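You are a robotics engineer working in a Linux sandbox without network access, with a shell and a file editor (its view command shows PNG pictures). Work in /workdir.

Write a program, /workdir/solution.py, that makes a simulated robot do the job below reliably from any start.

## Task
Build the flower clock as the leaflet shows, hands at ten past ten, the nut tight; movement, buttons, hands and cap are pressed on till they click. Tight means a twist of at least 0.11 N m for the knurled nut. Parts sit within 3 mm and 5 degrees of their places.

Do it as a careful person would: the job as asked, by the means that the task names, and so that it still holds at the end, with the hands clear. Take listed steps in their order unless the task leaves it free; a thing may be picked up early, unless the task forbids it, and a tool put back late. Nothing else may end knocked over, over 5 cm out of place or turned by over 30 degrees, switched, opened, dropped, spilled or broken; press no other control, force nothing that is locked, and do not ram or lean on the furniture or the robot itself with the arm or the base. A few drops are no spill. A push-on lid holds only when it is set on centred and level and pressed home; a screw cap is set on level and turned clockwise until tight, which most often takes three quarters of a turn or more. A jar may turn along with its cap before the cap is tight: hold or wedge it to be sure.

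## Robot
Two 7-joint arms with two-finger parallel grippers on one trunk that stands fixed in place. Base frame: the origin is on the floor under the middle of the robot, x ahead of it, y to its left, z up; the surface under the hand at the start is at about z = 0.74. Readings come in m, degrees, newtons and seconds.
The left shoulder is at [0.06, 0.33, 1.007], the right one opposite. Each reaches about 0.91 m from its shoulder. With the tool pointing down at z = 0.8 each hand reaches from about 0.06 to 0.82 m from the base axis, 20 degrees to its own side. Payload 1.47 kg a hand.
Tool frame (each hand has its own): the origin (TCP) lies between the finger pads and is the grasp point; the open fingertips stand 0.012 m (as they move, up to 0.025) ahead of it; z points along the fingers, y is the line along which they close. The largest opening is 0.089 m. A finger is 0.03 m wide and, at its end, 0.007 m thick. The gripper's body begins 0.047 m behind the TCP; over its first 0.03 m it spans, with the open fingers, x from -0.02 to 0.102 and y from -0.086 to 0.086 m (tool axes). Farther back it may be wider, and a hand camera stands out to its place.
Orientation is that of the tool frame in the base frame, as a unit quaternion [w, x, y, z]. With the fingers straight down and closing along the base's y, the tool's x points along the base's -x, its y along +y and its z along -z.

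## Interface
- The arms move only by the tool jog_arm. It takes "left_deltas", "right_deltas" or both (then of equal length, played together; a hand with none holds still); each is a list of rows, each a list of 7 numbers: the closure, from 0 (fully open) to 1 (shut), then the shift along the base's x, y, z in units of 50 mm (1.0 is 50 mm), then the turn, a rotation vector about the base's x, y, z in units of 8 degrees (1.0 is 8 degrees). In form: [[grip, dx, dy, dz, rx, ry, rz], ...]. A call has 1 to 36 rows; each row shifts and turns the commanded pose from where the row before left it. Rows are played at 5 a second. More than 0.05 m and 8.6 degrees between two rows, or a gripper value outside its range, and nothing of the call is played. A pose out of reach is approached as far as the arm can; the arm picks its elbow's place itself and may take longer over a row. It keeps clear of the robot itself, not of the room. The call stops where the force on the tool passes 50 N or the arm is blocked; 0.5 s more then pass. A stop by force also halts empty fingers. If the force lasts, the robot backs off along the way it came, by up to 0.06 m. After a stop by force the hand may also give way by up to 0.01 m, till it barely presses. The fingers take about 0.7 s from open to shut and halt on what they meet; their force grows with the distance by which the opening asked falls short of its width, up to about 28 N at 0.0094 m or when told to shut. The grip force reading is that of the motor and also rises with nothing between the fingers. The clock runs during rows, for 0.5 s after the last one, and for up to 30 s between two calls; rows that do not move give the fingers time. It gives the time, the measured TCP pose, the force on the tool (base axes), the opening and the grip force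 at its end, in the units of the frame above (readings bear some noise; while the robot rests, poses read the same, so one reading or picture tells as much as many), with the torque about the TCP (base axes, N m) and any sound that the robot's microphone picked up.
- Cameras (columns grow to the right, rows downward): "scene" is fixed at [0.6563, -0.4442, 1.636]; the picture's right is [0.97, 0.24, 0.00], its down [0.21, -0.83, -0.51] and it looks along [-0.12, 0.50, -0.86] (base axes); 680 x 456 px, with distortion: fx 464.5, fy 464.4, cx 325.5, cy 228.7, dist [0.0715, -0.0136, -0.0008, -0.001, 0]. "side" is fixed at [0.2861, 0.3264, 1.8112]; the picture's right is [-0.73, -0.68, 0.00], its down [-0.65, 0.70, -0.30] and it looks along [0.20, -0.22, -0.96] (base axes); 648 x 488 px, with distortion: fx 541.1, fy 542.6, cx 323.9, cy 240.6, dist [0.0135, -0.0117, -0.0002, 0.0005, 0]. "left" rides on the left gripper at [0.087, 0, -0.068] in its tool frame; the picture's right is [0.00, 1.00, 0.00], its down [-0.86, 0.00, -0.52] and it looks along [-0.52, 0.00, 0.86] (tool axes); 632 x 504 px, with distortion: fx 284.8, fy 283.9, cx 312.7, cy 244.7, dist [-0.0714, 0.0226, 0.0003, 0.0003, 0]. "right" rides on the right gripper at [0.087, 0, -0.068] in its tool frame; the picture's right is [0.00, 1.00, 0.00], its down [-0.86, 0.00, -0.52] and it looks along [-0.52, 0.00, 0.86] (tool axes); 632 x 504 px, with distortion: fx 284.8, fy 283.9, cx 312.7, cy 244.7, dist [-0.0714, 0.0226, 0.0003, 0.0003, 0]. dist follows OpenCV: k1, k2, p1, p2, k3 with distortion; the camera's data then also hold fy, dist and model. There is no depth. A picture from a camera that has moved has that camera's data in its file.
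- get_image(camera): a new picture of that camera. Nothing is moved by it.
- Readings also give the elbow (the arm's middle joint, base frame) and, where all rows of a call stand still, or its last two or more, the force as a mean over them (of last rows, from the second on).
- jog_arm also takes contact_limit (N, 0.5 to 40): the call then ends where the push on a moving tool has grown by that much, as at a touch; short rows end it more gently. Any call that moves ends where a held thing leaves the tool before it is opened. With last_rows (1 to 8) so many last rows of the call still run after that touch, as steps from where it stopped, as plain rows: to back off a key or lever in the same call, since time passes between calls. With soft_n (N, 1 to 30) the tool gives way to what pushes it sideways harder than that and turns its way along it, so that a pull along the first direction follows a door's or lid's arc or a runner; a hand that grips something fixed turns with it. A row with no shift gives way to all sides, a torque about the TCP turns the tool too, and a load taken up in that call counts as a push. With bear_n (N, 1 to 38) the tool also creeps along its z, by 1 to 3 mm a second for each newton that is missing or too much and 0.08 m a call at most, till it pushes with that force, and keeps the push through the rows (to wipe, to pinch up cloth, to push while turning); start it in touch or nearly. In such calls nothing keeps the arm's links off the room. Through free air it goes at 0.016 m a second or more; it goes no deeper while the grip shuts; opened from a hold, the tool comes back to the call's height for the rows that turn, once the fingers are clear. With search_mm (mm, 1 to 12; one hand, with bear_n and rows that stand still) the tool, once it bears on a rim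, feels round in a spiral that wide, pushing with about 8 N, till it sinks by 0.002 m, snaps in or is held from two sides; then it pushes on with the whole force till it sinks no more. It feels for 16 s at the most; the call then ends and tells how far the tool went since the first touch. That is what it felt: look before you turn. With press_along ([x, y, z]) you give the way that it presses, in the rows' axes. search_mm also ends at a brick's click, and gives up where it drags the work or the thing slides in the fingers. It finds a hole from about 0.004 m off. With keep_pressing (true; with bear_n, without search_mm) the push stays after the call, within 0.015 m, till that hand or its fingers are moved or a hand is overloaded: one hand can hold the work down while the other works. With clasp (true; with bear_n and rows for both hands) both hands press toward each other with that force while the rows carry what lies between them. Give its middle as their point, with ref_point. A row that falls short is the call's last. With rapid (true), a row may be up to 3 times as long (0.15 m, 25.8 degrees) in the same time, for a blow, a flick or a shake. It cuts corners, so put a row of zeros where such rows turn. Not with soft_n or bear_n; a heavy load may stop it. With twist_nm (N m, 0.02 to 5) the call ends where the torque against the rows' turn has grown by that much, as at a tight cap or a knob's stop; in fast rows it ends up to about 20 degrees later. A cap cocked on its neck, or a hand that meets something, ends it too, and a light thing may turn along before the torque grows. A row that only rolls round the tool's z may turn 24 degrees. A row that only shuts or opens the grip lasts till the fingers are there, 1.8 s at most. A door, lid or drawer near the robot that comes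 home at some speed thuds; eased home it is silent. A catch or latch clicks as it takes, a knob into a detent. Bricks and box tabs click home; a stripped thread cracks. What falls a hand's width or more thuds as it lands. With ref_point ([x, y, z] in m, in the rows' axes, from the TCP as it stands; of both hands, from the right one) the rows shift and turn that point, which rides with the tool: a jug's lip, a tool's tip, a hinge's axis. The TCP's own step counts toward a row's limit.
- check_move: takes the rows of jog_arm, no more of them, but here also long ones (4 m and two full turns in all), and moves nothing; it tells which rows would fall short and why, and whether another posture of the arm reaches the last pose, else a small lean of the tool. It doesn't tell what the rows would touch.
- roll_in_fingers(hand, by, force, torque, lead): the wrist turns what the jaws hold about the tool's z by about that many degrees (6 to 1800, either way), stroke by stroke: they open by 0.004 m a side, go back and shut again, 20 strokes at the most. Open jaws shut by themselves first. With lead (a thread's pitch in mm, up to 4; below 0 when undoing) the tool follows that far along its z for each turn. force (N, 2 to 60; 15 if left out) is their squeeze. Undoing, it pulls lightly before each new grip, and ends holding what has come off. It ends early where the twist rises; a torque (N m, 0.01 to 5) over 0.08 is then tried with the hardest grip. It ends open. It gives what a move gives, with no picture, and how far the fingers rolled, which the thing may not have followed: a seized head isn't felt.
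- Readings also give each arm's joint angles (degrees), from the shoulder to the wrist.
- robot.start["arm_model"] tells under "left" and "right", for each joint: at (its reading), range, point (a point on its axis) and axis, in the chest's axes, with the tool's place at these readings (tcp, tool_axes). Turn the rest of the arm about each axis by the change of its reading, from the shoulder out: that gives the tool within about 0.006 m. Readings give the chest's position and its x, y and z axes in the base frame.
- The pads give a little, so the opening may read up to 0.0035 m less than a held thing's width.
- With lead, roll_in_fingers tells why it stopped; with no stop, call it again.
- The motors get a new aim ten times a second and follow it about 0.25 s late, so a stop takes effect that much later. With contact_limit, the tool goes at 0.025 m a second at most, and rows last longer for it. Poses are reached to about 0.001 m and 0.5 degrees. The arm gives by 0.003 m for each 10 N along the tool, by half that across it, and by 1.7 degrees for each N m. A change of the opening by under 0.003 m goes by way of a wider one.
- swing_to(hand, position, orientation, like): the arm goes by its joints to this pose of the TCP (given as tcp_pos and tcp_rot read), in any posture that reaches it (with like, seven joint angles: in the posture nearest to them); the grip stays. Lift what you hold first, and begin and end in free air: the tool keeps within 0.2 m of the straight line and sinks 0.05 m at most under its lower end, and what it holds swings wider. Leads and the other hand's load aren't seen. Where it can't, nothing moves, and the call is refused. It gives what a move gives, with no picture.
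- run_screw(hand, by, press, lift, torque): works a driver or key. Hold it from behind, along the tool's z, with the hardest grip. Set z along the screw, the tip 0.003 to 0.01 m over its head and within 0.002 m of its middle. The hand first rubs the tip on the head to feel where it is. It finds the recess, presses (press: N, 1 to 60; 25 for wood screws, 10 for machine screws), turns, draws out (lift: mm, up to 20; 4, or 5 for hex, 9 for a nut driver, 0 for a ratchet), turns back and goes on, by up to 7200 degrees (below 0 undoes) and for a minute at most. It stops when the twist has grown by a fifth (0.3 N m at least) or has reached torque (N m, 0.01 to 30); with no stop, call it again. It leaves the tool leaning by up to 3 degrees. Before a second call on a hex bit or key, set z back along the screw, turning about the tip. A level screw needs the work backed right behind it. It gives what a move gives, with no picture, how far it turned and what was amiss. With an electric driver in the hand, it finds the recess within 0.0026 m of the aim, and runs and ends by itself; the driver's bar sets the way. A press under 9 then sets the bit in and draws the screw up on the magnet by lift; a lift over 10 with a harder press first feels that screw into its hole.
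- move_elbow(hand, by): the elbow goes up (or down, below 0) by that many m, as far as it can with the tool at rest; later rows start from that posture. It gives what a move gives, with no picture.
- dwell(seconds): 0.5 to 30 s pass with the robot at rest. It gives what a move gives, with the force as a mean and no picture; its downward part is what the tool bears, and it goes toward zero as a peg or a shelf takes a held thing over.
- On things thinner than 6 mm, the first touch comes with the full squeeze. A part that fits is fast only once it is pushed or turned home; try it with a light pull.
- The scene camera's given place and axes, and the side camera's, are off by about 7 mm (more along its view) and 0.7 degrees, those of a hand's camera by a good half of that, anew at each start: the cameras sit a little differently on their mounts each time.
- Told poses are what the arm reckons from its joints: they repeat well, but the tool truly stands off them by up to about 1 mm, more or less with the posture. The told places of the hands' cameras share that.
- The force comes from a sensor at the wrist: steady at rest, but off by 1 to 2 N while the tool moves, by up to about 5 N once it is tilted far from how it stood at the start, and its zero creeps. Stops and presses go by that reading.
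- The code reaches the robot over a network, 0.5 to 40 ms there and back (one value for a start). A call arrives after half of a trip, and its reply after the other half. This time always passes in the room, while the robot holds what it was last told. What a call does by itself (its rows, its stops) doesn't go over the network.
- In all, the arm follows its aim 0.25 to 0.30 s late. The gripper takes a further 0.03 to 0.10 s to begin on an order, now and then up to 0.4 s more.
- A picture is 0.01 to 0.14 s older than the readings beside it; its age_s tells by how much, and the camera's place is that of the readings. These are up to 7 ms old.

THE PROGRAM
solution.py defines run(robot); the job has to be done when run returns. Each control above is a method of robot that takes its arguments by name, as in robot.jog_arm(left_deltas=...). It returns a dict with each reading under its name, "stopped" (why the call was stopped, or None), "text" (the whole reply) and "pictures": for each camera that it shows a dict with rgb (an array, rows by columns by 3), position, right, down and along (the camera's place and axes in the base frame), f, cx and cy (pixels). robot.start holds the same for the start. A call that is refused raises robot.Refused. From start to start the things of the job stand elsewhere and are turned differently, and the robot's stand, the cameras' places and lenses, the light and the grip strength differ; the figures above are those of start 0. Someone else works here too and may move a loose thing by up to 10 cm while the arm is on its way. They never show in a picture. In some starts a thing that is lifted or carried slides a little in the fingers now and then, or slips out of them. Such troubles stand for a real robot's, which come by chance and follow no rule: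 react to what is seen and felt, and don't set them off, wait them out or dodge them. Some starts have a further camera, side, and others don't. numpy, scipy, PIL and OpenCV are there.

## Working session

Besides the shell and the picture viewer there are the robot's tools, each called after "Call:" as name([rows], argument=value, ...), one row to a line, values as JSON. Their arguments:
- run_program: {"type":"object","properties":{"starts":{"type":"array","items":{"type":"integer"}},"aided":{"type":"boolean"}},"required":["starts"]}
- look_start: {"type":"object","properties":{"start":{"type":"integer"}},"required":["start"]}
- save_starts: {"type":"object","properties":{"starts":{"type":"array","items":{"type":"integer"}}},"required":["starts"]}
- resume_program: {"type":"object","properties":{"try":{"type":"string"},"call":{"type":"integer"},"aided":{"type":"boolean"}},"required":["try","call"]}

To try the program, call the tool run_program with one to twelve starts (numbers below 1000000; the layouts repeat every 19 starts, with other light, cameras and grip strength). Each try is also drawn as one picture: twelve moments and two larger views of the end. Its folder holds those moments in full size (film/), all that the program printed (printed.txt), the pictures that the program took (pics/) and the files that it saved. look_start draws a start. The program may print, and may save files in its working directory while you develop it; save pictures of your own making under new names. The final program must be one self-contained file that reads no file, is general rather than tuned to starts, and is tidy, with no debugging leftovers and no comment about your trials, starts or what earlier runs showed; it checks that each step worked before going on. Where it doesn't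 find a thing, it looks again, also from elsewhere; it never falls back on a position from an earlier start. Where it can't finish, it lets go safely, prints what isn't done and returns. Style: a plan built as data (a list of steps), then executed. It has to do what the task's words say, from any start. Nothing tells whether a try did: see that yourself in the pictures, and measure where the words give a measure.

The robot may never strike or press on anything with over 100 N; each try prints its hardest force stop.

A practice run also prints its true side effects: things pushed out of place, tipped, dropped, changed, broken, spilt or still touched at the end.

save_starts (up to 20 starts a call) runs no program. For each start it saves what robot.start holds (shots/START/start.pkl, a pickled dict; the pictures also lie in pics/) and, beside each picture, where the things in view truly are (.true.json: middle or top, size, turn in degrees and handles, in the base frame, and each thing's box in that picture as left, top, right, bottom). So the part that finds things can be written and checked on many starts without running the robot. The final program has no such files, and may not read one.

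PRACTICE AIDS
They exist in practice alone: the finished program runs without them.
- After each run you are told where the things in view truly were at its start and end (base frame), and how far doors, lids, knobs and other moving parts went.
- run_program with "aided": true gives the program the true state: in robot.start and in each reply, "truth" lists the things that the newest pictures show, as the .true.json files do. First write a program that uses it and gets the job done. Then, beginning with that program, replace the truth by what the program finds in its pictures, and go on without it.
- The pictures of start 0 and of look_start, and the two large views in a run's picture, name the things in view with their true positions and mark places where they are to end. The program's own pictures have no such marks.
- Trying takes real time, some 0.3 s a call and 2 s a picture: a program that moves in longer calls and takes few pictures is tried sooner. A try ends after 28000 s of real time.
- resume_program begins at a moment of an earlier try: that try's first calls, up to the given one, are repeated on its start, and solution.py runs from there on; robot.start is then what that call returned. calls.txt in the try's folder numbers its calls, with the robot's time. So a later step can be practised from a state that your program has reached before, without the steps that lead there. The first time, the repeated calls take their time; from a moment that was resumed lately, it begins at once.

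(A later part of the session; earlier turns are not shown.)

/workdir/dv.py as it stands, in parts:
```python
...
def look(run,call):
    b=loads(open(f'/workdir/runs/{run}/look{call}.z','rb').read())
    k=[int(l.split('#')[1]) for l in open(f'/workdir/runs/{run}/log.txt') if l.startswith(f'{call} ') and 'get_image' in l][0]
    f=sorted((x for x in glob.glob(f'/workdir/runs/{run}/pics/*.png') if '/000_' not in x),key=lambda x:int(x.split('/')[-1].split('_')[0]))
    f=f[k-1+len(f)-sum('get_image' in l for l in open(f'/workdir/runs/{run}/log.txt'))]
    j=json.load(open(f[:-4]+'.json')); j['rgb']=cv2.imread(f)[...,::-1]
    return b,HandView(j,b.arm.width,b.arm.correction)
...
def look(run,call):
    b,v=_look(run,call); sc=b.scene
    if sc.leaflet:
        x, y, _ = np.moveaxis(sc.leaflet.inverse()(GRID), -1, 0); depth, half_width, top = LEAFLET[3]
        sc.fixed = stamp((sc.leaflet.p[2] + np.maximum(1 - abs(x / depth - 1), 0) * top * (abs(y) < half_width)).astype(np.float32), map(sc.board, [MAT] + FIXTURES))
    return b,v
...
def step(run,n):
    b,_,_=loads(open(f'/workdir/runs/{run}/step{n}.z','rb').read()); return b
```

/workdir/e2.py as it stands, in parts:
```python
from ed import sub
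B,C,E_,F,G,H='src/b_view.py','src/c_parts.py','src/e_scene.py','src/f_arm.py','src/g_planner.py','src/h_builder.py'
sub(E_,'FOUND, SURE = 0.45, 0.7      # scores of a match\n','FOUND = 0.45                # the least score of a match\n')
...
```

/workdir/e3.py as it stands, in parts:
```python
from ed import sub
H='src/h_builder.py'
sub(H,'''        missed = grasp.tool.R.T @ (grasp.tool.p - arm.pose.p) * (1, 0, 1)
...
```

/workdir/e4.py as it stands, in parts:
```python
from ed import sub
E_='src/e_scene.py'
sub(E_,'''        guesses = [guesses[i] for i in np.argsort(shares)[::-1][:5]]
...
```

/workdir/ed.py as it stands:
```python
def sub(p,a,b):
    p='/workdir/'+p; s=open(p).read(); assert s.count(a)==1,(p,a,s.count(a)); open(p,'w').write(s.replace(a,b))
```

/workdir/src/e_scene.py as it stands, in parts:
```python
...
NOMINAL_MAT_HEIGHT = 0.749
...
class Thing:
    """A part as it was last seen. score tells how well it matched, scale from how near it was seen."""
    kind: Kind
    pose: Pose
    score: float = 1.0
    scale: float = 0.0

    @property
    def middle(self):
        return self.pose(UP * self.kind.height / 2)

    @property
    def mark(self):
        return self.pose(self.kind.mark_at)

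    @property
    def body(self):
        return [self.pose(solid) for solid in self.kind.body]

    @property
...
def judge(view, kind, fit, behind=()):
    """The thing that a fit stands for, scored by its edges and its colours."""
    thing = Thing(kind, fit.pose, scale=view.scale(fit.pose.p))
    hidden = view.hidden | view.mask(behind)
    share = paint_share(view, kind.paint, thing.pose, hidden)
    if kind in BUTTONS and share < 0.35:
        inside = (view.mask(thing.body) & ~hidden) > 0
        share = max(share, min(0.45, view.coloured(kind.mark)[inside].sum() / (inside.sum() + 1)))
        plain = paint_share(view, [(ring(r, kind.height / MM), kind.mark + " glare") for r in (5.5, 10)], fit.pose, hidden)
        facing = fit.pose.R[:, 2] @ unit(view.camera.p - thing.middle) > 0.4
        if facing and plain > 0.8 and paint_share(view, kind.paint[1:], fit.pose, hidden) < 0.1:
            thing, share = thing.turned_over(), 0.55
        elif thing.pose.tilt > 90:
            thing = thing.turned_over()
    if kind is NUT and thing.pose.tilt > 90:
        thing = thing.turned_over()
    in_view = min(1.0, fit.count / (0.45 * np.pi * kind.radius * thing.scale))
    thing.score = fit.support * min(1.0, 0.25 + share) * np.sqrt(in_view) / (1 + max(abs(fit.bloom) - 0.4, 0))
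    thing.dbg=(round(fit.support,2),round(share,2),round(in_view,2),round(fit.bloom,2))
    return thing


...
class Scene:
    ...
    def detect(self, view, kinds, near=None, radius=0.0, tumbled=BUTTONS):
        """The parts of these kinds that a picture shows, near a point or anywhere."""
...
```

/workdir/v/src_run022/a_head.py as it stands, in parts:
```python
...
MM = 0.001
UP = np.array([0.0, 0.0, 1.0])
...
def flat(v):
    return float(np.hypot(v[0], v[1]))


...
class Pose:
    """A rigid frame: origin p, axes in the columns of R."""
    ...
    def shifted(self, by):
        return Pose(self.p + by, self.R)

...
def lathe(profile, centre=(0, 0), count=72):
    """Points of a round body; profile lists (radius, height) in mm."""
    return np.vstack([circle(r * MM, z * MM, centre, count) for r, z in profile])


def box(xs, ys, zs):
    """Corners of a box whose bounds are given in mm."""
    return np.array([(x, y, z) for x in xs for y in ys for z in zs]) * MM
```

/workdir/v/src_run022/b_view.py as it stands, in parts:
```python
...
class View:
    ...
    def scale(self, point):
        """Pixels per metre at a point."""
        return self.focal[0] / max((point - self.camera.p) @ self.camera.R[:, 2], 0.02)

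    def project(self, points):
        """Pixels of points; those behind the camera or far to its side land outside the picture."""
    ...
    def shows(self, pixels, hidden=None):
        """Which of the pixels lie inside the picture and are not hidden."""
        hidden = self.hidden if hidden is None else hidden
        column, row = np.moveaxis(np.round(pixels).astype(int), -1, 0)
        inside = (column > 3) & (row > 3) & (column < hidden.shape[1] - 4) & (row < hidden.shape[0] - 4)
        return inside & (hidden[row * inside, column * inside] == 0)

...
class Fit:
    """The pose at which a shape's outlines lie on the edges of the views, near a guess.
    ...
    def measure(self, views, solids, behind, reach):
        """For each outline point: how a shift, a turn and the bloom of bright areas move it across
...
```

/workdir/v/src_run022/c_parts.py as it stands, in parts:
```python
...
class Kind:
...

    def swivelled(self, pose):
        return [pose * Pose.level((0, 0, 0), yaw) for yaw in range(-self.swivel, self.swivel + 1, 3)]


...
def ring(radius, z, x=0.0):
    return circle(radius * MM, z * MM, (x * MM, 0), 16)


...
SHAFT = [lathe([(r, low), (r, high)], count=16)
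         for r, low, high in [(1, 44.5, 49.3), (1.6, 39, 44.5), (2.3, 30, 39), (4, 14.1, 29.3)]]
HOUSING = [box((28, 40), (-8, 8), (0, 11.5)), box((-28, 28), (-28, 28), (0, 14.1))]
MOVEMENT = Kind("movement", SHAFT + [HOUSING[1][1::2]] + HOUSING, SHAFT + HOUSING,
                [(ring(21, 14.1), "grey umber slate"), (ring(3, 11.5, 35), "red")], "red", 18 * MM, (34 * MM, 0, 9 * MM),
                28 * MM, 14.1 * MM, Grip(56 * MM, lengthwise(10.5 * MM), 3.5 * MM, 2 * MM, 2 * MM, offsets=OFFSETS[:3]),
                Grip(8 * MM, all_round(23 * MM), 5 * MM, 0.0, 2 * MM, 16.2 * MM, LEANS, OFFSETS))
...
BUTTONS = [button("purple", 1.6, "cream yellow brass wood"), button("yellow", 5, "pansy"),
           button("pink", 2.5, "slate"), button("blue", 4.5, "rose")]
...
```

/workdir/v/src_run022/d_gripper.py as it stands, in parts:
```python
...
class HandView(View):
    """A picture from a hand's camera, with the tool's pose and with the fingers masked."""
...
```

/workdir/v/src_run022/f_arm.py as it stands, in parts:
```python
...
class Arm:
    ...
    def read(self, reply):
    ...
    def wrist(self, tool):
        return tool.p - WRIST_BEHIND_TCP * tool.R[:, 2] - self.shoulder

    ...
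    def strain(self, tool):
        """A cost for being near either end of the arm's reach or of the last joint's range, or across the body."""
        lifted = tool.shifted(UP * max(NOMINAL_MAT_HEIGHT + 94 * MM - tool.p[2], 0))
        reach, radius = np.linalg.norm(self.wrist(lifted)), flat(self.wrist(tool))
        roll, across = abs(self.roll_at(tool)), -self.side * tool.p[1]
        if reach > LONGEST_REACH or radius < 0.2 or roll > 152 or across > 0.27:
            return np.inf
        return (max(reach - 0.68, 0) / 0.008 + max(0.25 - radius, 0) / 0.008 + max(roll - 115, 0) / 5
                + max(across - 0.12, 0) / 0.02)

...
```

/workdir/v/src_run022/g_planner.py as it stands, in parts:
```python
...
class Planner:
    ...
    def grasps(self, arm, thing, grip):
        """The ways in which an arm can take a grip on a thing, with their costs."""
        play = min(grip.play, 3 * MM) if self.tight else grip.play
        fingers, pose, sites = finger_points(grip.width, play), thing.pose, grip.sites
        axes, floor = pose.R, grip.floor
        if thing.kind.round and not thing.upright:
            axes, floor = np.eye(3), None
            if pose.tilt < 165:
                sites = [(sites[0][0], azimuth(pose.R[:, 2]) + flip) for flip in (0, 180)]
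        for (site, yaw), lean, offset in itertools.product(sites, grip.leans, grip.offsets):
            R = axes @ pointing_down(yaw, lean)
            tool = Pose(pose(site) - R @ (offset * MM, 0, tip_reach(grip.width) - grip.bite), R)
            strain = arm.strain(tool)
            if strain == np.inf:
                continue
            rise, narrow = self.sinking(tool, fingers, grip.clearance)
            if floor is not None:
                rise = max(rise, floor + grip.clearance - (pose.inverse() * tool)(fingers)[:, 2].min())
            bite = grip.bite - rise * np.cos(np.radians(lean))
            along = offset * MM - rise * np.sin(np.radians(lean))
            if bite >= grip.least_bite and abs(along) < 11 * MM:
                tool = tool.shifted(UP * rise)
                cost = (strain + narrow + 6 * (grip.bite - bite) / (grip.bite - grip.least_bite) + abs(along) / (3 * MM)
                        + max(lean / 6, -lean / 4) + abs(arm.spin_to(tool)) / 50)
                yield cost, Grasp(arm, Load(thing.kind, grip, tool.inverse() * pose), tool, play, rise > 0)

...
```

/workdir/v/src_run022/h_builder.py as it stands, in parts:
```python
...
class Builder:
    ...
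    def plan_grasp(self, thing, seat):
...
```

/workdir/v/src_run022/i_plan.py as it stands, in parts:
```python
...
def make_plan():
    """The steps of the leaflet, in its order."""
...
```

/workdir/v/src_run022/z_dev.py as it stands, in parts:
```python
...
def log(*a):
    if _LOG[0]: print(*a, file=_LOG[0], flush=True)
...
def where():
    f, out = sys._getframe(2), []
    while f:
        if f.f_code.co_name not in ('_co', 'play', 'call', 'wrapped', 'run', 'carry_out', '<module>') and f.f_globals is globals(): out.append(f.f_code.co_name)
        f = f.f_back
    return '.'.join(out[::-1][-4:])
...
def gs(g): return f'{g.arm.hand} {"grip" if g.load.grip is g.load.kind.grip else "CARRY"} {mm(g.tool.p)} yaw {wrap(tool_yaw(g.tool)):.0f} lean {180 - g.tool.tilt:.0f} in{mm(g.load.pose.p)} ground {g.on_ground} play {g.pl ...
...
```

View /workdir/v/a.png

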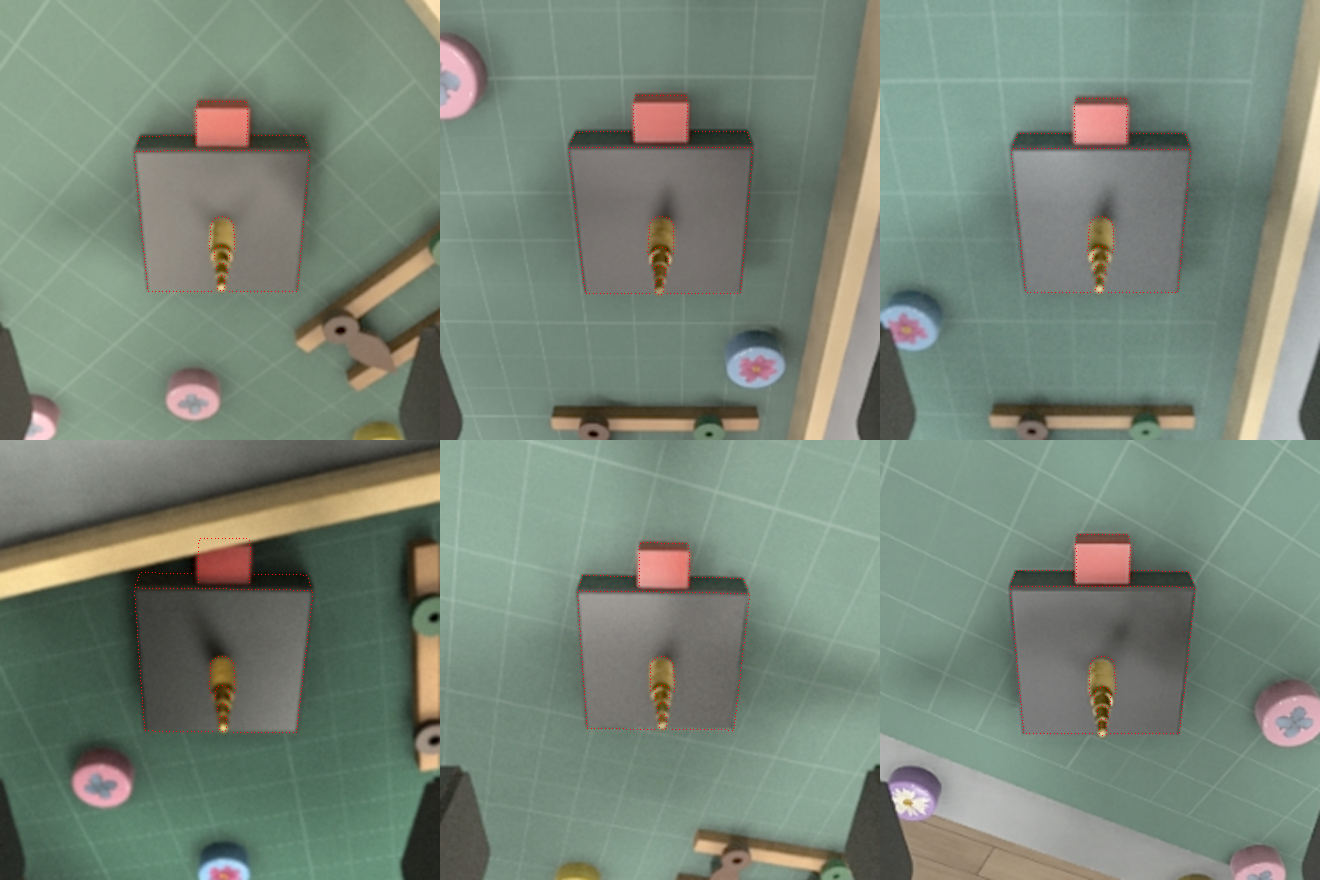

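```bash
cd /workdir && cat > t59.py <<'E'
from dv import *
data=[]
for d in sorted(glob.glob('runs/022_*')):
    run=d[5:]
    if run.endswith(('28','24')): continue
    ls=[l.split(None,1) for l in open(f'runs/{run}/log.txt') if 'get_image' in l]
    c=[int(c) for c,w in ls if 'inspect' in w][0]
    b,v=look(run,c); b.scene.things=[]; t=b.scene.detect(v,[MOVEMENT])[0]
    b0=step(run,0); vs=[v]
    for c,w in ls[2:6]:
        u=look(run,int(c))[1]; u=HandView(u.picture,u.width,b0.right.correction)
        if u.shows(u.project(np.vstack(t.body))).all(): vs.append(u)
    data+=[(u,t.pose) for u in vs]
print(len(data))
names='a h tx tw th z1 z2 z3 z4 r1'.split(); x0=np.array([28,14.1,40,8,11.5,29.3,39,44.5,49.3,4.])
def shape(x):
    a,h,tx,tw,th,z1,z2,z3,z4,r1=x
    S=[lathe([(r,lo),(r,hi)],count=16) for r,lo,hi in [(1,z3,z4),(1.6,z2,z3),(2.3,z1,z2),(r1,h,z1)]]
    H=[box((a,tx),(-tw,tw),(0,th)),box((-a,a),(-a,a),(0,h))]
    return S+[H[1][1::2]]+H
def ev(x):
    sh=shape(x); out=[]
    for v,p in data:
        f=Fit([v],sh,p,[3*MM,3*MM,.4*MM,.01,.01,5],reaches=(3,2,1.5))
        rows,m,w=f.measure([v],[f.pose(s) for s in sh],(),1.5); m=m-rows[:,6]*f.bloom
        out.append((np.mean(np.where(w>.2,np.exp(-(m/.5)**2),0)),f.support,f.bloom,f.pose.p[2]-p.p[2],v.scale(p.p)))
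    return np.array(out)
x=x0.copy(); x[1]=15.5; best=ev(x)[:,0].mean()
for st in (.8,.4,.2):
    for i in range(len(x)):
        for sg in (1,-1):
            while True:
                y=x.copy(); y[i]+=sg*st*(.4 if names[i] in('a','tw','r1') else 1); e=ev(y)[:,0].mean()
                if e>best+1e-4: x,best=y,e
                else: break
    print(dict(zip(names,x.round(2).tolist())),round(best,3))
for xx in (x0,x):
    o=ev(xx); c=o[:,4]>1500; print('close',o[c].mean(0),'far',o[~c].mean(0))
E
OMP_NUM_THREADS=1 python t59.py
```

```text
37
{'a': 27.68, 'h': 14.7, 'tx': 40.0, 'tw': 8.0, 'th': 12.3, 'z1': 29.3, 'z2': 39.8, 'z3': 46.1, 'z4': 49.3, 'r1': 2.72} 0.638
{'a': 27.84, 'h': 13.9, 'tx': 40.0, 'tw': 7.84, 'th': 11.9, 'z1': 28.9, 'z2': 40.2, 'z3': 45.7, 'z4': 49.7, 'r1': 1.76} 0.667
{'a': 27.92, 'h': 14.1, 'tx': 40.0, 'tw': 7.92, 'th': 11.9, 'z1': 29.1, 'z2': 40.2, 'z3': 45.7, 'z4': 49.9, 'r1': 1.84} 0.673
close [   0.58    0.77   -0.52    0.   1577.92] far [  0.66   0.85  -0.11  -0.   863.14]
close [   0.62    0.78   -0.57    0.   1577.92] far [  0.69   0.87  -0.13   0.   863.14]
```

```bash
cd /workdir && cat > e5.py <<'E'
from ed import sub
B,C,E_,F,G,H='src/b_view.py','src/c_parts.py','src/e_scene.py','src/f_arm.py','src/g_planner.py','src/h_builder.py'
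sub(E_,'''    thing.score = fit.support * min(1.0, 0.25 + share) * np.sqrt(in_view) / (1 + max(abs(fit.bloom) - 0.4, 0))
''','''    misfit = max(abs(fit.bloom) - 0.4, 0) if kind.small else 0.0
    thing.score = fit.support * min(1.0, 0.25 + share) * np.sqrt(in_view) / (1 + misfit)
''')
sub(C,'''    def swivelled(self, pose):''','''    @property
    def small(self):
        return self.radius < 20 * MM

    def swivelled(self, pose):''')
sub(C,'[(1, 44.5, 49.3), (1.6, 39, 44.5), (2.3, 30, 39), (4, 14.1, 29.3)]','[(1, 45.5, 49.8), (1.6, 40, 45.5), (2.3, 30, 40), (4, 14.1, 29.3)]')
sub(C,'(0, 11.5))','(0, 12))'); sub(C,'ring(3, 11.5, 35)','ring(3, 12, 35)')
sub(F,'''        lifted = tool.shifted(UP * max(NOMINAL_MAT_HEIGHT + 94 * MM - tool.p[2], 0))
        reach, radius = np.linalg.norm(self.wrist(lifted)), flat(self.wrist(tool))
''','''        reach, radius = np.linalg.norm(self.wrist(tool)), flat(self.wrist(tool))
''')
sub(F,'max(reach - 0.68, 0) / 0.008 + max(0.25','max(reach - 0.676, 0) / 0.008 + max(0.25')
sub(G,'''        for (site, yaw), lean, offset in itertools.product(sites, grip.leans, grip.offsets):
''','''        leans, offsets = (np.linspace(min(values), max(values), 3 * len(values) - 2) if self.tight else values
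                          for values in (grip.leans, grip.offsets))
        for (site, yaw), lean, offset in itertools.product(sites, leans, offsets):
''')
E
PYTHONPATH=. python e5.py; sed -i -E 's/([a-z_.]*kind)\.radius < 20 \* MM/\1.small/g; s/([a-z_.]*kind)\.radius > 20 \* MM/not \1.small/g' src/[e-h]_*.py; grep -n "not [a-z.]*kind.small\|20 \* MM" src/[e-h]_*.py | cut -c1-170; cat > t60.py <<'E'
from dv import *
exec(open('src/z_dev.py').read().split('def th(t)')[1].split('\n')[1])
b=step('022_start17',14); sc=b.scene
seat=make_plan()[14].seat
for x,y in [(830.5,-229),(826,-229),(824,-229),(830.5,-150),(836,-229),(845,-229),(830,-50),(850,-50),(870,-50)]:
    t=Thing(BUTTONS[1],Pose((x*MM,y*MM,.7403))); t0=time.time()
    p,g=b.plan_grasp(t,seat); print(x,y,p.tight,g and gs(g),g and round(np.linalg.norm(g.arm.wrist(g.tool)),4),round(time.time()-t0,1))
E
python t60.py
```

```text
src/e_scene.py:142:    reaches = (8, 6, 4, 3, 2, 1.5) if not kind.small else (3, 2, 1.5)
src/e_scene.py:229:        return [solid for solid in self.solids(least_radius=20 * MM) + [self.board(RAIL)]
src/e_scene.py:268:        large = self.solids(least_radius=20 * MM) if max(kind.radius for kind in kinds) < 20 * MM else []
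src/e_scene.py:306:        large = [thing.kind] if not thing.kind.small else []
src/f_arm.py:94:    def move(self, goal, step=20 * MM):
src/f_arm.py:97:    def shift(self, by, step=20 * MM):
src/f_arm.py:192:                rows += self.rows_between(a, b, 20 * MM if lifting else 40 * MM) + self.rows() * lifting
src/h_builder.py:142:                tool = Pose(place - 20 * MM * board.R[:, 0], pointing_down(180, 25))
src/h_builder.py:147:        return sum(flat(bad.tool(bad.load.pose.p) - thing.pose.p) < 20 * MM for bad in self.bad_grasps
src/h_builder.py:314:        arm.move(tool.shifted(UP * 20 * MM))
src/h_builder.py:339:            rotation *= np.linalg.norm(rotation) > (2 if kind.round else 0.8 if not kind.small else 1.3)
src/h_builder.py:447:        reaches = (8, 5, 3, 2, 1.5) if not kind.small else (4, 3, 2, 1.5)
a yellow button is seen where it cannot be gripped
830.5 -229 True None None 0.7
a yellow button is seen where it cannot be gripped
826 -229 True None None 0.7
a yellow button is seen where it cannot be gripped
824 -229 True None None 0.7
830.5 -150 True right grip (831.2 -150.0 770.3) yaw -180 lean 20 in(-10.9 0.0 27.9) ground True play 0.003 0.7099 0.7
a yellow button is seen where it cannot be gripped
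836 -229 True None None 0.7
845 -229 True right grip (844.0 -229.0 770.8) yaw -180 lean 24 in(-11.5 0.0 28.3) ground True play 0.003 0.691 0.7
a yellow button is seen where it cannot be gripped
830 -50 True None None 0.7
850 -50 False right CARRY (843.9 -50.0 769.1) yaw -180 lean 36 in(-12.0 0.0 26.9) ground False play 0.006 0.6984 0.1
870 -50 False right CARRY (859.5 -52.8 767.7) yaw -165 lean 48 in(-13.0 0.0 26.4) ground True play 0.006 0.6673 0.2
```

```bash
cd /workdir && sed -i 's/^seat=/print([(t.kind.name,mm(t.pose.p)) for t in sc.things]); sc.things=[t for t in sc.things if t.pose.p[0]<.81]\nseat=/' t60.py && python t60.py | grep -v "^a yel"
```

```text
[('cap', '(727.6 545.1 740.3)'), ('yellow button', '(830.9 -229.4 740.3)'), ('pink button', '(570.2 -148.9 749.5)'), ('blue button', '(517.2 40.6 749.8)'), ('cap', '(526.9 295.5 749.4)'), ('hour hand', '(711.9 -205.9 757.4)'), ('minute hand', '(764.1 -205.8 757.4)')]
830.5 -229 True right grip (831.2 -229.0 770.3) yaw -180 lean 20 in(-10.9 0.0 27.9) ground True play 0.003 0.6941 0.7
826 -229 True None None 0.7
824 -229 True None None 0.7
830.5 -150 True right grip (831.2 -150.0 770.3) yaw -180 lean 20 in(-10.9 0.0 27.9) ground True play 0.003 0.7099 0.7
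836 -229 False right grip (835.0 -229.0 770.4) yaw -180 lean 24 in(-11.3 0.0 27.9) ground True play 0.006 0.6821 0.1
845 -229 False right grip (844.0 -229.0 770.4) yaw -180 lean 24 in(-11.3 0.0 27.9) ground True play 0.006 0.691 0.1
830 -50 True None None 0.7
850 -50 False right CARRY (843.9 -50.0 769.1) yaw -180 lean 36 in(-12.0 0.0 26.9) ground False play 0.006 0.6984 0.1
870 -50 False right CARRY (859.5 -52.8 767.7) yaw -165 lean 48 in(-13.0 0.0 26.4) ground True play 0.006 0.6673 0.2
```

```bash
cd /workdir && wc -l src/*.py && cat src/a_head.py src/c_parts.py src/d_gripper.py
```

```text
  104 src/a_head.py
  211 src/b_view.py
  150 src/c_parts.py
   73 src/d_gripper.py
  331 src/e_scene.py
  205 src/f_arm.py
  143 src/g_planner.py
  550 src/h_builder.py
   48 src/i_plan.py
  120 src/z_dev.py
 1935 total
"""Builds the flower clock: movement, washers, dial, nut, twelve buttons, two hands and the cap.

Every part is found with the hand cameras by fitting its known shape to the edges in the pictures.
The job is a list of steps (make_plan); each step is carried out, checked and, if need be, repeated.
Lengths are in metres, angles in degrees, forces in newtons.
"""
import copy
import itertools
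import re
from dataclasses import dataclass, replace
from functools import cached_property

import cv2
import numpy as np
from scipy.spatial.transform import Rotation

MM = 0.001
UP = np.array([0.0, 0.0, 1.0])


# ---------------------------------------------------------------- geometry

def unit(v):
    v = np.asarray(v, float)
    return v / max(np.linalg.norm(v), 1e-12)


def wrap(angle):
    return (angle + 180.0) % 360.0 - 180.0


def heading(angle):
    return np.array([np.cos(np.radians(angle)), np.sin(np.radians(angle)), 0.0])


def azimuth(v):
    return float(np.degrees(np.arctan2(v[1], v[0])))


def flat(v):
    return float(np.hypot(v[0], v[1]))


def turn(rotation_vector):
    return cv2.Rodrigues(np.radians(np.asarray(rotation_vector, float)))[0]


def turn_of(matrix):
    return Rotation.from_matrix(matrix).as_rotvec(degrees=True)


class Pose:
    """A rigid frame: origin p, axes in the columns of R."""

    def __init__(self, p=(0, 0, 0), R=None):
        self.p = np.array(p, float)
        self.R = np.eye(3) if R is None else np.array(R, float)

    @classmethod
    def level(cls, p, yaw=0.0):
        return cls(p, turn(UP * yaw))

    def __call__(self, points):
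        return np.asarray(points, float) @ self.R.T + self.p

    def __mul__(self, other):
        return Pose(self(other.p), self.R @ other.R)

    def inverse(self):
        return Pose(-self.R.T @ self.p, self.R.T)

    def shifted(self, by):
        return Pose(self.p + by, self.R)

    def nudged(self, step):
        """Shifted by step[:3] and turned about its origin by step[3:], both in the outer axes."""
        return Pose(self.p + step[:3], turn(step[3:]) @ self.R)

    def levelled(self):
        """Set upright by the shortest turn."""
        return Pose(self.p, turn(unit(np.cross(self.R[:, 2], UP)) * self.tilt) @ self.R)

    @property
    def yaw(self):
        return azimuth(self.R[:, 0])

    @property
    def tilt(self):
        return float(np.degrees(np.arccos(np.clip(self.R[2, 2], -1, 1))))


def circle(radius, z=0.0, centre=(0, 0), count=72):
    a = np.linspace(0, 2 * np.pi, count, endpoint=False)
    return np.c_[centre[0] + radius * np.cos(a), centre[1] + radius * np.sin(a), np.full(count, z)]


def lathe(profile, centre=(0, 0), count=72):
    """Points of a round body; profile lists (radius, height) in mm."""
    return np.vstack([circle(r * MM, z * MM, centre, count) for r, z in profile])


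def box(xs, ys, zs):
    """Corners of a box whose bounds are given in mm."""
    return np.array([(x, y, z) for x in xs for y in ys for z in zs]) * MM


# ---------------------------------------------------------------- the board and the parts

# The work board; its origin is the middle of the mat, x points to the rail.
BOARD_THICKNESS = 9 * MM
MAT = box((-160, 160), (-420, 420), (0,))
RAIL = box((151, 159), (-420, 420), (0, 22))
DIAL_STAND = Pose((0, 0.3, 30.5 * MM))
WASHER_STANDS = (Pose((-0.12, 0.145, 8 * MM)), Pose((-0.06, 0.145, 8 * MM)))
FIXTURES = [RAIL, lathe([(52, 0), (52, 17)], DIAL_STAND.p),
            *(stand(box((-16, 16), (-5, 5), (-8, 0))) for stand in WASHER_STANDS),
            *(box((40, 135), (y - 4, y + 4), (0, 8)) for y in (-275, -310))]
WORK_AREA = np.array([(-0.29, -0.58), (0.40, 0.50)])
# The leaflet is a tent card; its origin is the middle of its front edge.
LEAFLET = np.array([(x, y, z) for x, z in [(0, 0), (165, 270), (330, 0)] for y in (-215, 215)]) * MM


@dataclass(eq=False)
class Grip:
    """A way to hold a part."""
    width: float
    sites: list                 # (point between the pads, the tool's yaw), in the part's frame
    bite: float                 # how far the fingertips should reach past that point ...
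    least_bite: float           # ... and how far they must
    clearance: float            # between the fingertips and what lies under them
    floor: float = None         # a height on the part that they must also clear
    leans: tuple = (0,)
    offsets: tuple = (0,)       # of that point along the tool's x, in mm
    gentle: bool = False
    play: float = 6 * MM        # between each open finger and the part


@dataclass(eq=False)
class Kind:
    """What a part looks like and how it is held. Its origin is the middle of its underside;
    the dial's lies in its face."""
    name: str
    shape: list                 # convex solids and printed patches whose outlines show, from front to back
    body: list                  # convex solids that fill it
    paint: list                 # (points on its top, the colours they have)
    mark: str                   # the colour by which it is first spotted ...
    mark_size: float            # ... the length of that spot ...
    mark_at: tuple              # ... and its place on the part
    radius: float
    height: float
    grip: Grip = None           # for fitting it
    carry: Grip = None          # for bringing it to a better place
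    round: bool = False
    tumbles: bool = False       # it may lie on its side or its back
    swivel: int = 0             # how far it may turn unawares, when it is held by a round hub
    stands: tuple = ()          # the places on the board where alone it may be put down

    @property
    def small(self):
        return self.radius < 20 * MM

    def swivelled(self, pose):
        return [pose * Pose.level((0, 0, 0), yaw) for yaw in range(-self.swivel, self.swivel + 1, 3)]


def on_dial(hour, radius, z=0.0):
    """A point at an hour mark, in the dial's frame (x toward twelve, z up from the face)."""
    return heading(-30.0 * hour) * radius + UP * z


def ring(radius, z, x=0.0):
    return circle(radius * MM, z * MM, (x * MM, 0), 16)


def all_round(z):
    return [(UP * z, yaw) for yaw in range(0, 360, 15)]


def lengthwise(z):
    return [(UP * z, 180), (UP * z, 0)]


LEANS, OFFSETS = (0, 12, 24, 36, 48, -12, -22), (0, 5, -5, 9, -9)
BRASSY = "brass yellow glare"


def round_part(name, profile, hole, paint, mark, tips):
    """A turned part, gripped with the fingertips tips mm above its underside."""
    radius, height = max(r for r, _ in profile) * MM, profile[-1][1] * MM
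    body, thick = [lathe(profile, count=36)], height > 5 * MM
    grip = Grip(2 * radius, all_round(height / 2), height / 2 - tips * MM, -1 * MM, 2.5 * MM, 0.0, LEANS[:3], OFFSETS)
    if not thick:
        grip = replace(grip, least_bite=2.2 * MM, clearance=1.5 * MM, floor=None, leans=(0,), gentle=True)
    carry = replace(grip, clearance=0.8 * MM, floor=None, leans=LEANS)
    return Kind(name, ([lathe([(hole, height / MM)], count=24)] if hole else []) + body, body,
                [(ring(r, height / MM), colours) for r, colours in paint], mark, 2 * radius, (0, 0, 0.8 * height),
                radius, height, grip, carry, round=True, tumbles=thick, stands=() if thick else WASHER_STANDS)


def button(colour, flower_radius, flower):
    kind = round_part(colour + " button", [(11.9, 0), (11.9, 9.2), (11.6, 9.9), (10.9, 10.2)], 0,
                      [(10.4, colour + " glare"), (flower_radius, flower)], colour, 3)
    kind.shape.insert(0, lathe([(11.6, 9.9)], count=36))
    return kind


def clock_hand(name, colour, hole, blade):
    length, hub = blade[-1][0], lathe([(7.05, 0), (7.05, 4.8)], count=32)
    outline = np.array([(x, side * y, 2.5) for x, y in blade for side in (1, -1)]) * MM
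    paint = [(box(np.linspace(0.3, 0.7, 6) * length, (-2, 2), (2.5,)), colour), (ring(4.8, 4.8), colour + " dark")]
    grip = Grip(14.1 * MM, lengthwise(2.4 * MM), 4 * MM, 0.0, 0.8 * MM, 0.0, offsets=OFFSETS[:3])
    return Kind(name, [lathe([(hole, 4.8)], count=16), hub[32:], outline, hub], [hub, outline], paint, colour,
                length * MM, (0.38 * length * MM, 0, 3 * MM), 7.05 * MM, 4.8 * MM, grip, replace(grip, leans=LEANS),
                swivel=15)


PEG_CIRCLE = 72 * MM
PEGS = [lathe([(3, 0), (3, 2.8), (2.1, 3.7)], on_dial(hour, PEG_CIRCLE), 16) for hour in range(12)]
DIAL_PRINT = [np.array([(56, 0, 0), (38, 8, 0), (38, -8, 0)]) * MM] + [
    Pose.level((0, 0, 0), 30 * hour)(box((47, 55), (-0.8, 0.8), (0,))) for hour in range(1, 12)]
DIAL_DISC = lathe([(95, 0), (95, -6.6)], count=144)
BY_TWO_PEGS = Grip(78 * MM, [(on_dial(hour, 62.35 * MM, 2 * MM), -30 * hour) for hour in range(12)],
                   4 * MM, 0.0, 0.0, 0.0, offsets=(8,), play=3.5 * MM)
DIAL = Kind("dial", PEGS + DIAL_PRINT + [lathe([(4.15, 0)], count=24), DIAL_DISC],
            PEGS + [DIAL_DISC, lathe([(10, -13.5), (10, -6.6)], count=12)],
            [(ring(89, 0), "cream white glare"), (ring(2.5, 0, 44), "red")], "red", 18 * MM, (44 * MM, 0, 0),
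            95 * MM, 0.0, BY_TWO_PEGS, replace(BY_TWO_PEGS), stands=(DIAL_STAND,))

FRAME = box((-33.85, 33.85), (-33.85, 33.85), (13.4,))
CASE_RIM = [lathe([(70.1, 25)], count=16), lathe([(78, 0), (78, 25)], count=144)]
HANGER = [lathe([(6, 1.8)], (0.1102, 0), 24), lathe([(10.95, 1.8)], (0.1102, 0), 36), box((78, 99), (-6.7, 6.7), (1.8,))]
CASE = Kind("case", [box((28.65, 33.85), (-9, 9), (13.4,)), box((-28.65, 28.65), (-28.65, 28.65), (13.4,)), FRAME,
                     box((66, 76.5), (-12.9, 12.9), (25,))] + CASE_RIM + HANGER,
            [lathe([(78, 8)], count=24), FRAME] + HANGER + [
                Pose.level((0, 0, 0), yaw)(box((69, 78), (-15, 15), (0, 25))) for yaw in np.arange(0, 360, 22.5)],
            [(ring(74, 25), "wood"), (ring(8.5, 1.8, 110.2), BRASSY)], "wood", 156 * MM, (0, 0, 15 * MM), 78 * MM, 25 * MM)

SHAFT = [lathe([(r, low), (r, high)], count=16)
         for r, low, high in [(1, 45.5, 49.8), (1.6, 40, 45.5), (2.3, 30, 40), (4, 14.1, 29.3)]]
HOUSING = [box((28, 40), (-8, 8), (0, 12)), box((-28, 28), (-28, 28), (0, 14.1))]
MOVEMENT = Kind("movement", SHAFT + [HOUSING[1][1::2]] + HOUSING, SHAFT + HOUSING,
                [(ring(21, 14.1), "grey umber slate"), (ring(3, 12, 35), "red")], "red", 18 * MM, (34 * MM, 0, 9 * MM),
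                28 * MM, 14.1 * MM, Grip(56 * MM, lengthwise(10.5 * MM), 3.5 * MM, 2 * MM, 2 * MM, offsets=OFFSETS[:3]),
                Grip(8 * MM, all_round(23 * MM), 5 * MM, 0.0, 2 * MM, 16.2 * MM, LEANS, OFFSETS))

RUBBER_WASHER = round_part("rubber washer", [(13, 0), (13, 1.8)], 4.33, [(8, "dark umber")], "dark umber", -5)
BRASS_WASHER = round_part("brass washer", [(11, 0), (11, 1.6)], 4.33, [(7.5, BRASSY)], "brass yellow", -3)
NUT = round_part("nut", [(12.37, 0), (12.37, 8)], 4.05, [(6.5, BRASSY)], "brass yellow", 2.5)
NUT.grip = replace(NUT.grip, leans=(0,), offsets=(0,))
CAP = round_part("cap", [(6.3, 0), (6.3, 8), (5.85, 9.15), (4.8, 9.6)], 0, [(3, BRASSY)], "brass yellow", 3)
BUTTONS = [button("purple", 1.6, "cream yellow brass wood"), button("yellow", 5, "pansy"),
           button("pink", 2.5, "slate"), button("blue", 4.5, "rose")]
HOUR_HAND = clock_hand("hour hand", "brown chestnut", 2.49, [(7, 2.95), (16, 6.95), (25.9, 5.6), (40.1, 0)])
MINUTE_HAND = clock_hand("minute hand", "green", 1.86, [(7, 2.6), (22.9, 5.46), (36.7, 4.36), (56.2, 0)])


# ---------------------------------------------------------------- the gripper

OPEN = 88.8 * MM
CAMERA_MOUNT = Pose((0.0864, 0, -0.068), turn((0, -31.12, 0)) @ turn((0, 0, 90)))


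def tip_reach(width):
    """How far the fingertips stand ahead of the TCP; they swing forward as they close."""
    return 55 * MM * np.cos(np.arcsin((35.465 * MM - (OPEN - width) / 2) / (55 * MM))) - 30.04 * MM


def pointing_down(yaw, lean=0.0):
    """Tool axes with the camera looking toward yaw; a positive lean raises the camera's side."""
    return turn(UP * yaw) @ turn((0, 180 + lean, 0))


def slab(half_width, ys, zs, corner):
    """A plate across y with rounded corners; sizes in mm."""
    arc = [(corner * (np.cos(a) - 1), corner * (np.sin(a) - 1)) for a in np.radians([0, 22.5, 45, 67.5, 90])]
    return np.array([(side * (half_width + x), y, end) for side in (1, -1) for y in ys
                     for x, z in arc for end in (zs[0] - z, zs[1] + z)]) * MM


FINGER = [slab(14.85, (0.05, 1.7), (-40.7, -1.35), 3.5), slab(16.87, (1.7, 6.07), (-41.7, -1.67), 3.7),
          box((-9.1, 9.1), (6.07, 12.8), (-46, -13.4))]


def both_sides(solids, width):
    return [(solid + (0.3 * MM, width / 2, tip_reach(width))) * (1, side, 1) for side in (1, -1) for solid in solids]


def linkage(width):
    """Solids, in the tool's frame, that enclose what the hand's camera sees behind the fingers."""
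    knuckle = box((-16, 17), (4, 19), (-41, -52)) + (0, width / 2, tip_reach(width))
    link = np.vstack([knuckle, box((-16, 17), (9, 66), (-58, -62))])
    return [link, link * (1, -1, 1), box((-20, 20), (-70, 70), (-45, -60))]


class HandView(View):
    """A picture from a hand's camera, with the tool's pose and with the fingers masked."""

    def __init__(self, picture, width, correction=None):
        super().__init__(picture, correction or Pose())
        self.picture, self.width = picture, width
        self.tool = self.told * CAMERA_MOUNT.inverse()
        gripper = both_sides(FINGER, width) + linkage(width)
        self.hidden = self.mask([self.tool(solid) for solid in gripper], 2 if correction else 16)

    def unmasked(self):
        """For a held part, which lies in front of the fingers."""
        view = copy.copy(self)
        view.hidden = np.zeros_like(self.hidden)
        return view


def camera_correction(view, level):
    """Where a hand's camera truly sits, relative to its told place, or None if the fingers are unclear.

    The seen pose of a level thing gives the camera's tilt; the open fingers give the rest.
    """
    view.camera = Pose(view.camera.p, turn(np.degrees(np.cross(level.R[:, 2], UP))) @ view.camera.R)
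    fingers, along = both_sides(FINGER, view.width), view.camera.R[:, 2]
    view.hidden = view.mask([view.tool(solid) for solid in linkage(view.width)], 12)
    guesses = [view.tool.shifted(along * depth * MM) for depth in range(-14, 15, 2)]
    seen = roughly(view, fingers, guesses, 24, normal=along)[0]
    for rim in (9, 5, 5):
        inside = cv2.erode(view.mask([seen(solid) for solid in fingers]), np.ones((rim, rim), np.uint8))
        view.hidden = inside | view.mask([seen(solid) for solid in linkage(view.width)], 2)
        fit = Fit([view], fingers, Pose(seen.p, view.tool.R), [3 * MM] * 3 + [0.01, 0.01, 0.5])
        seen = fit.pose
    return view.told.inverse() * view.tool * seen.inverse() * view.camera if fit.support > 0.7 else None
```

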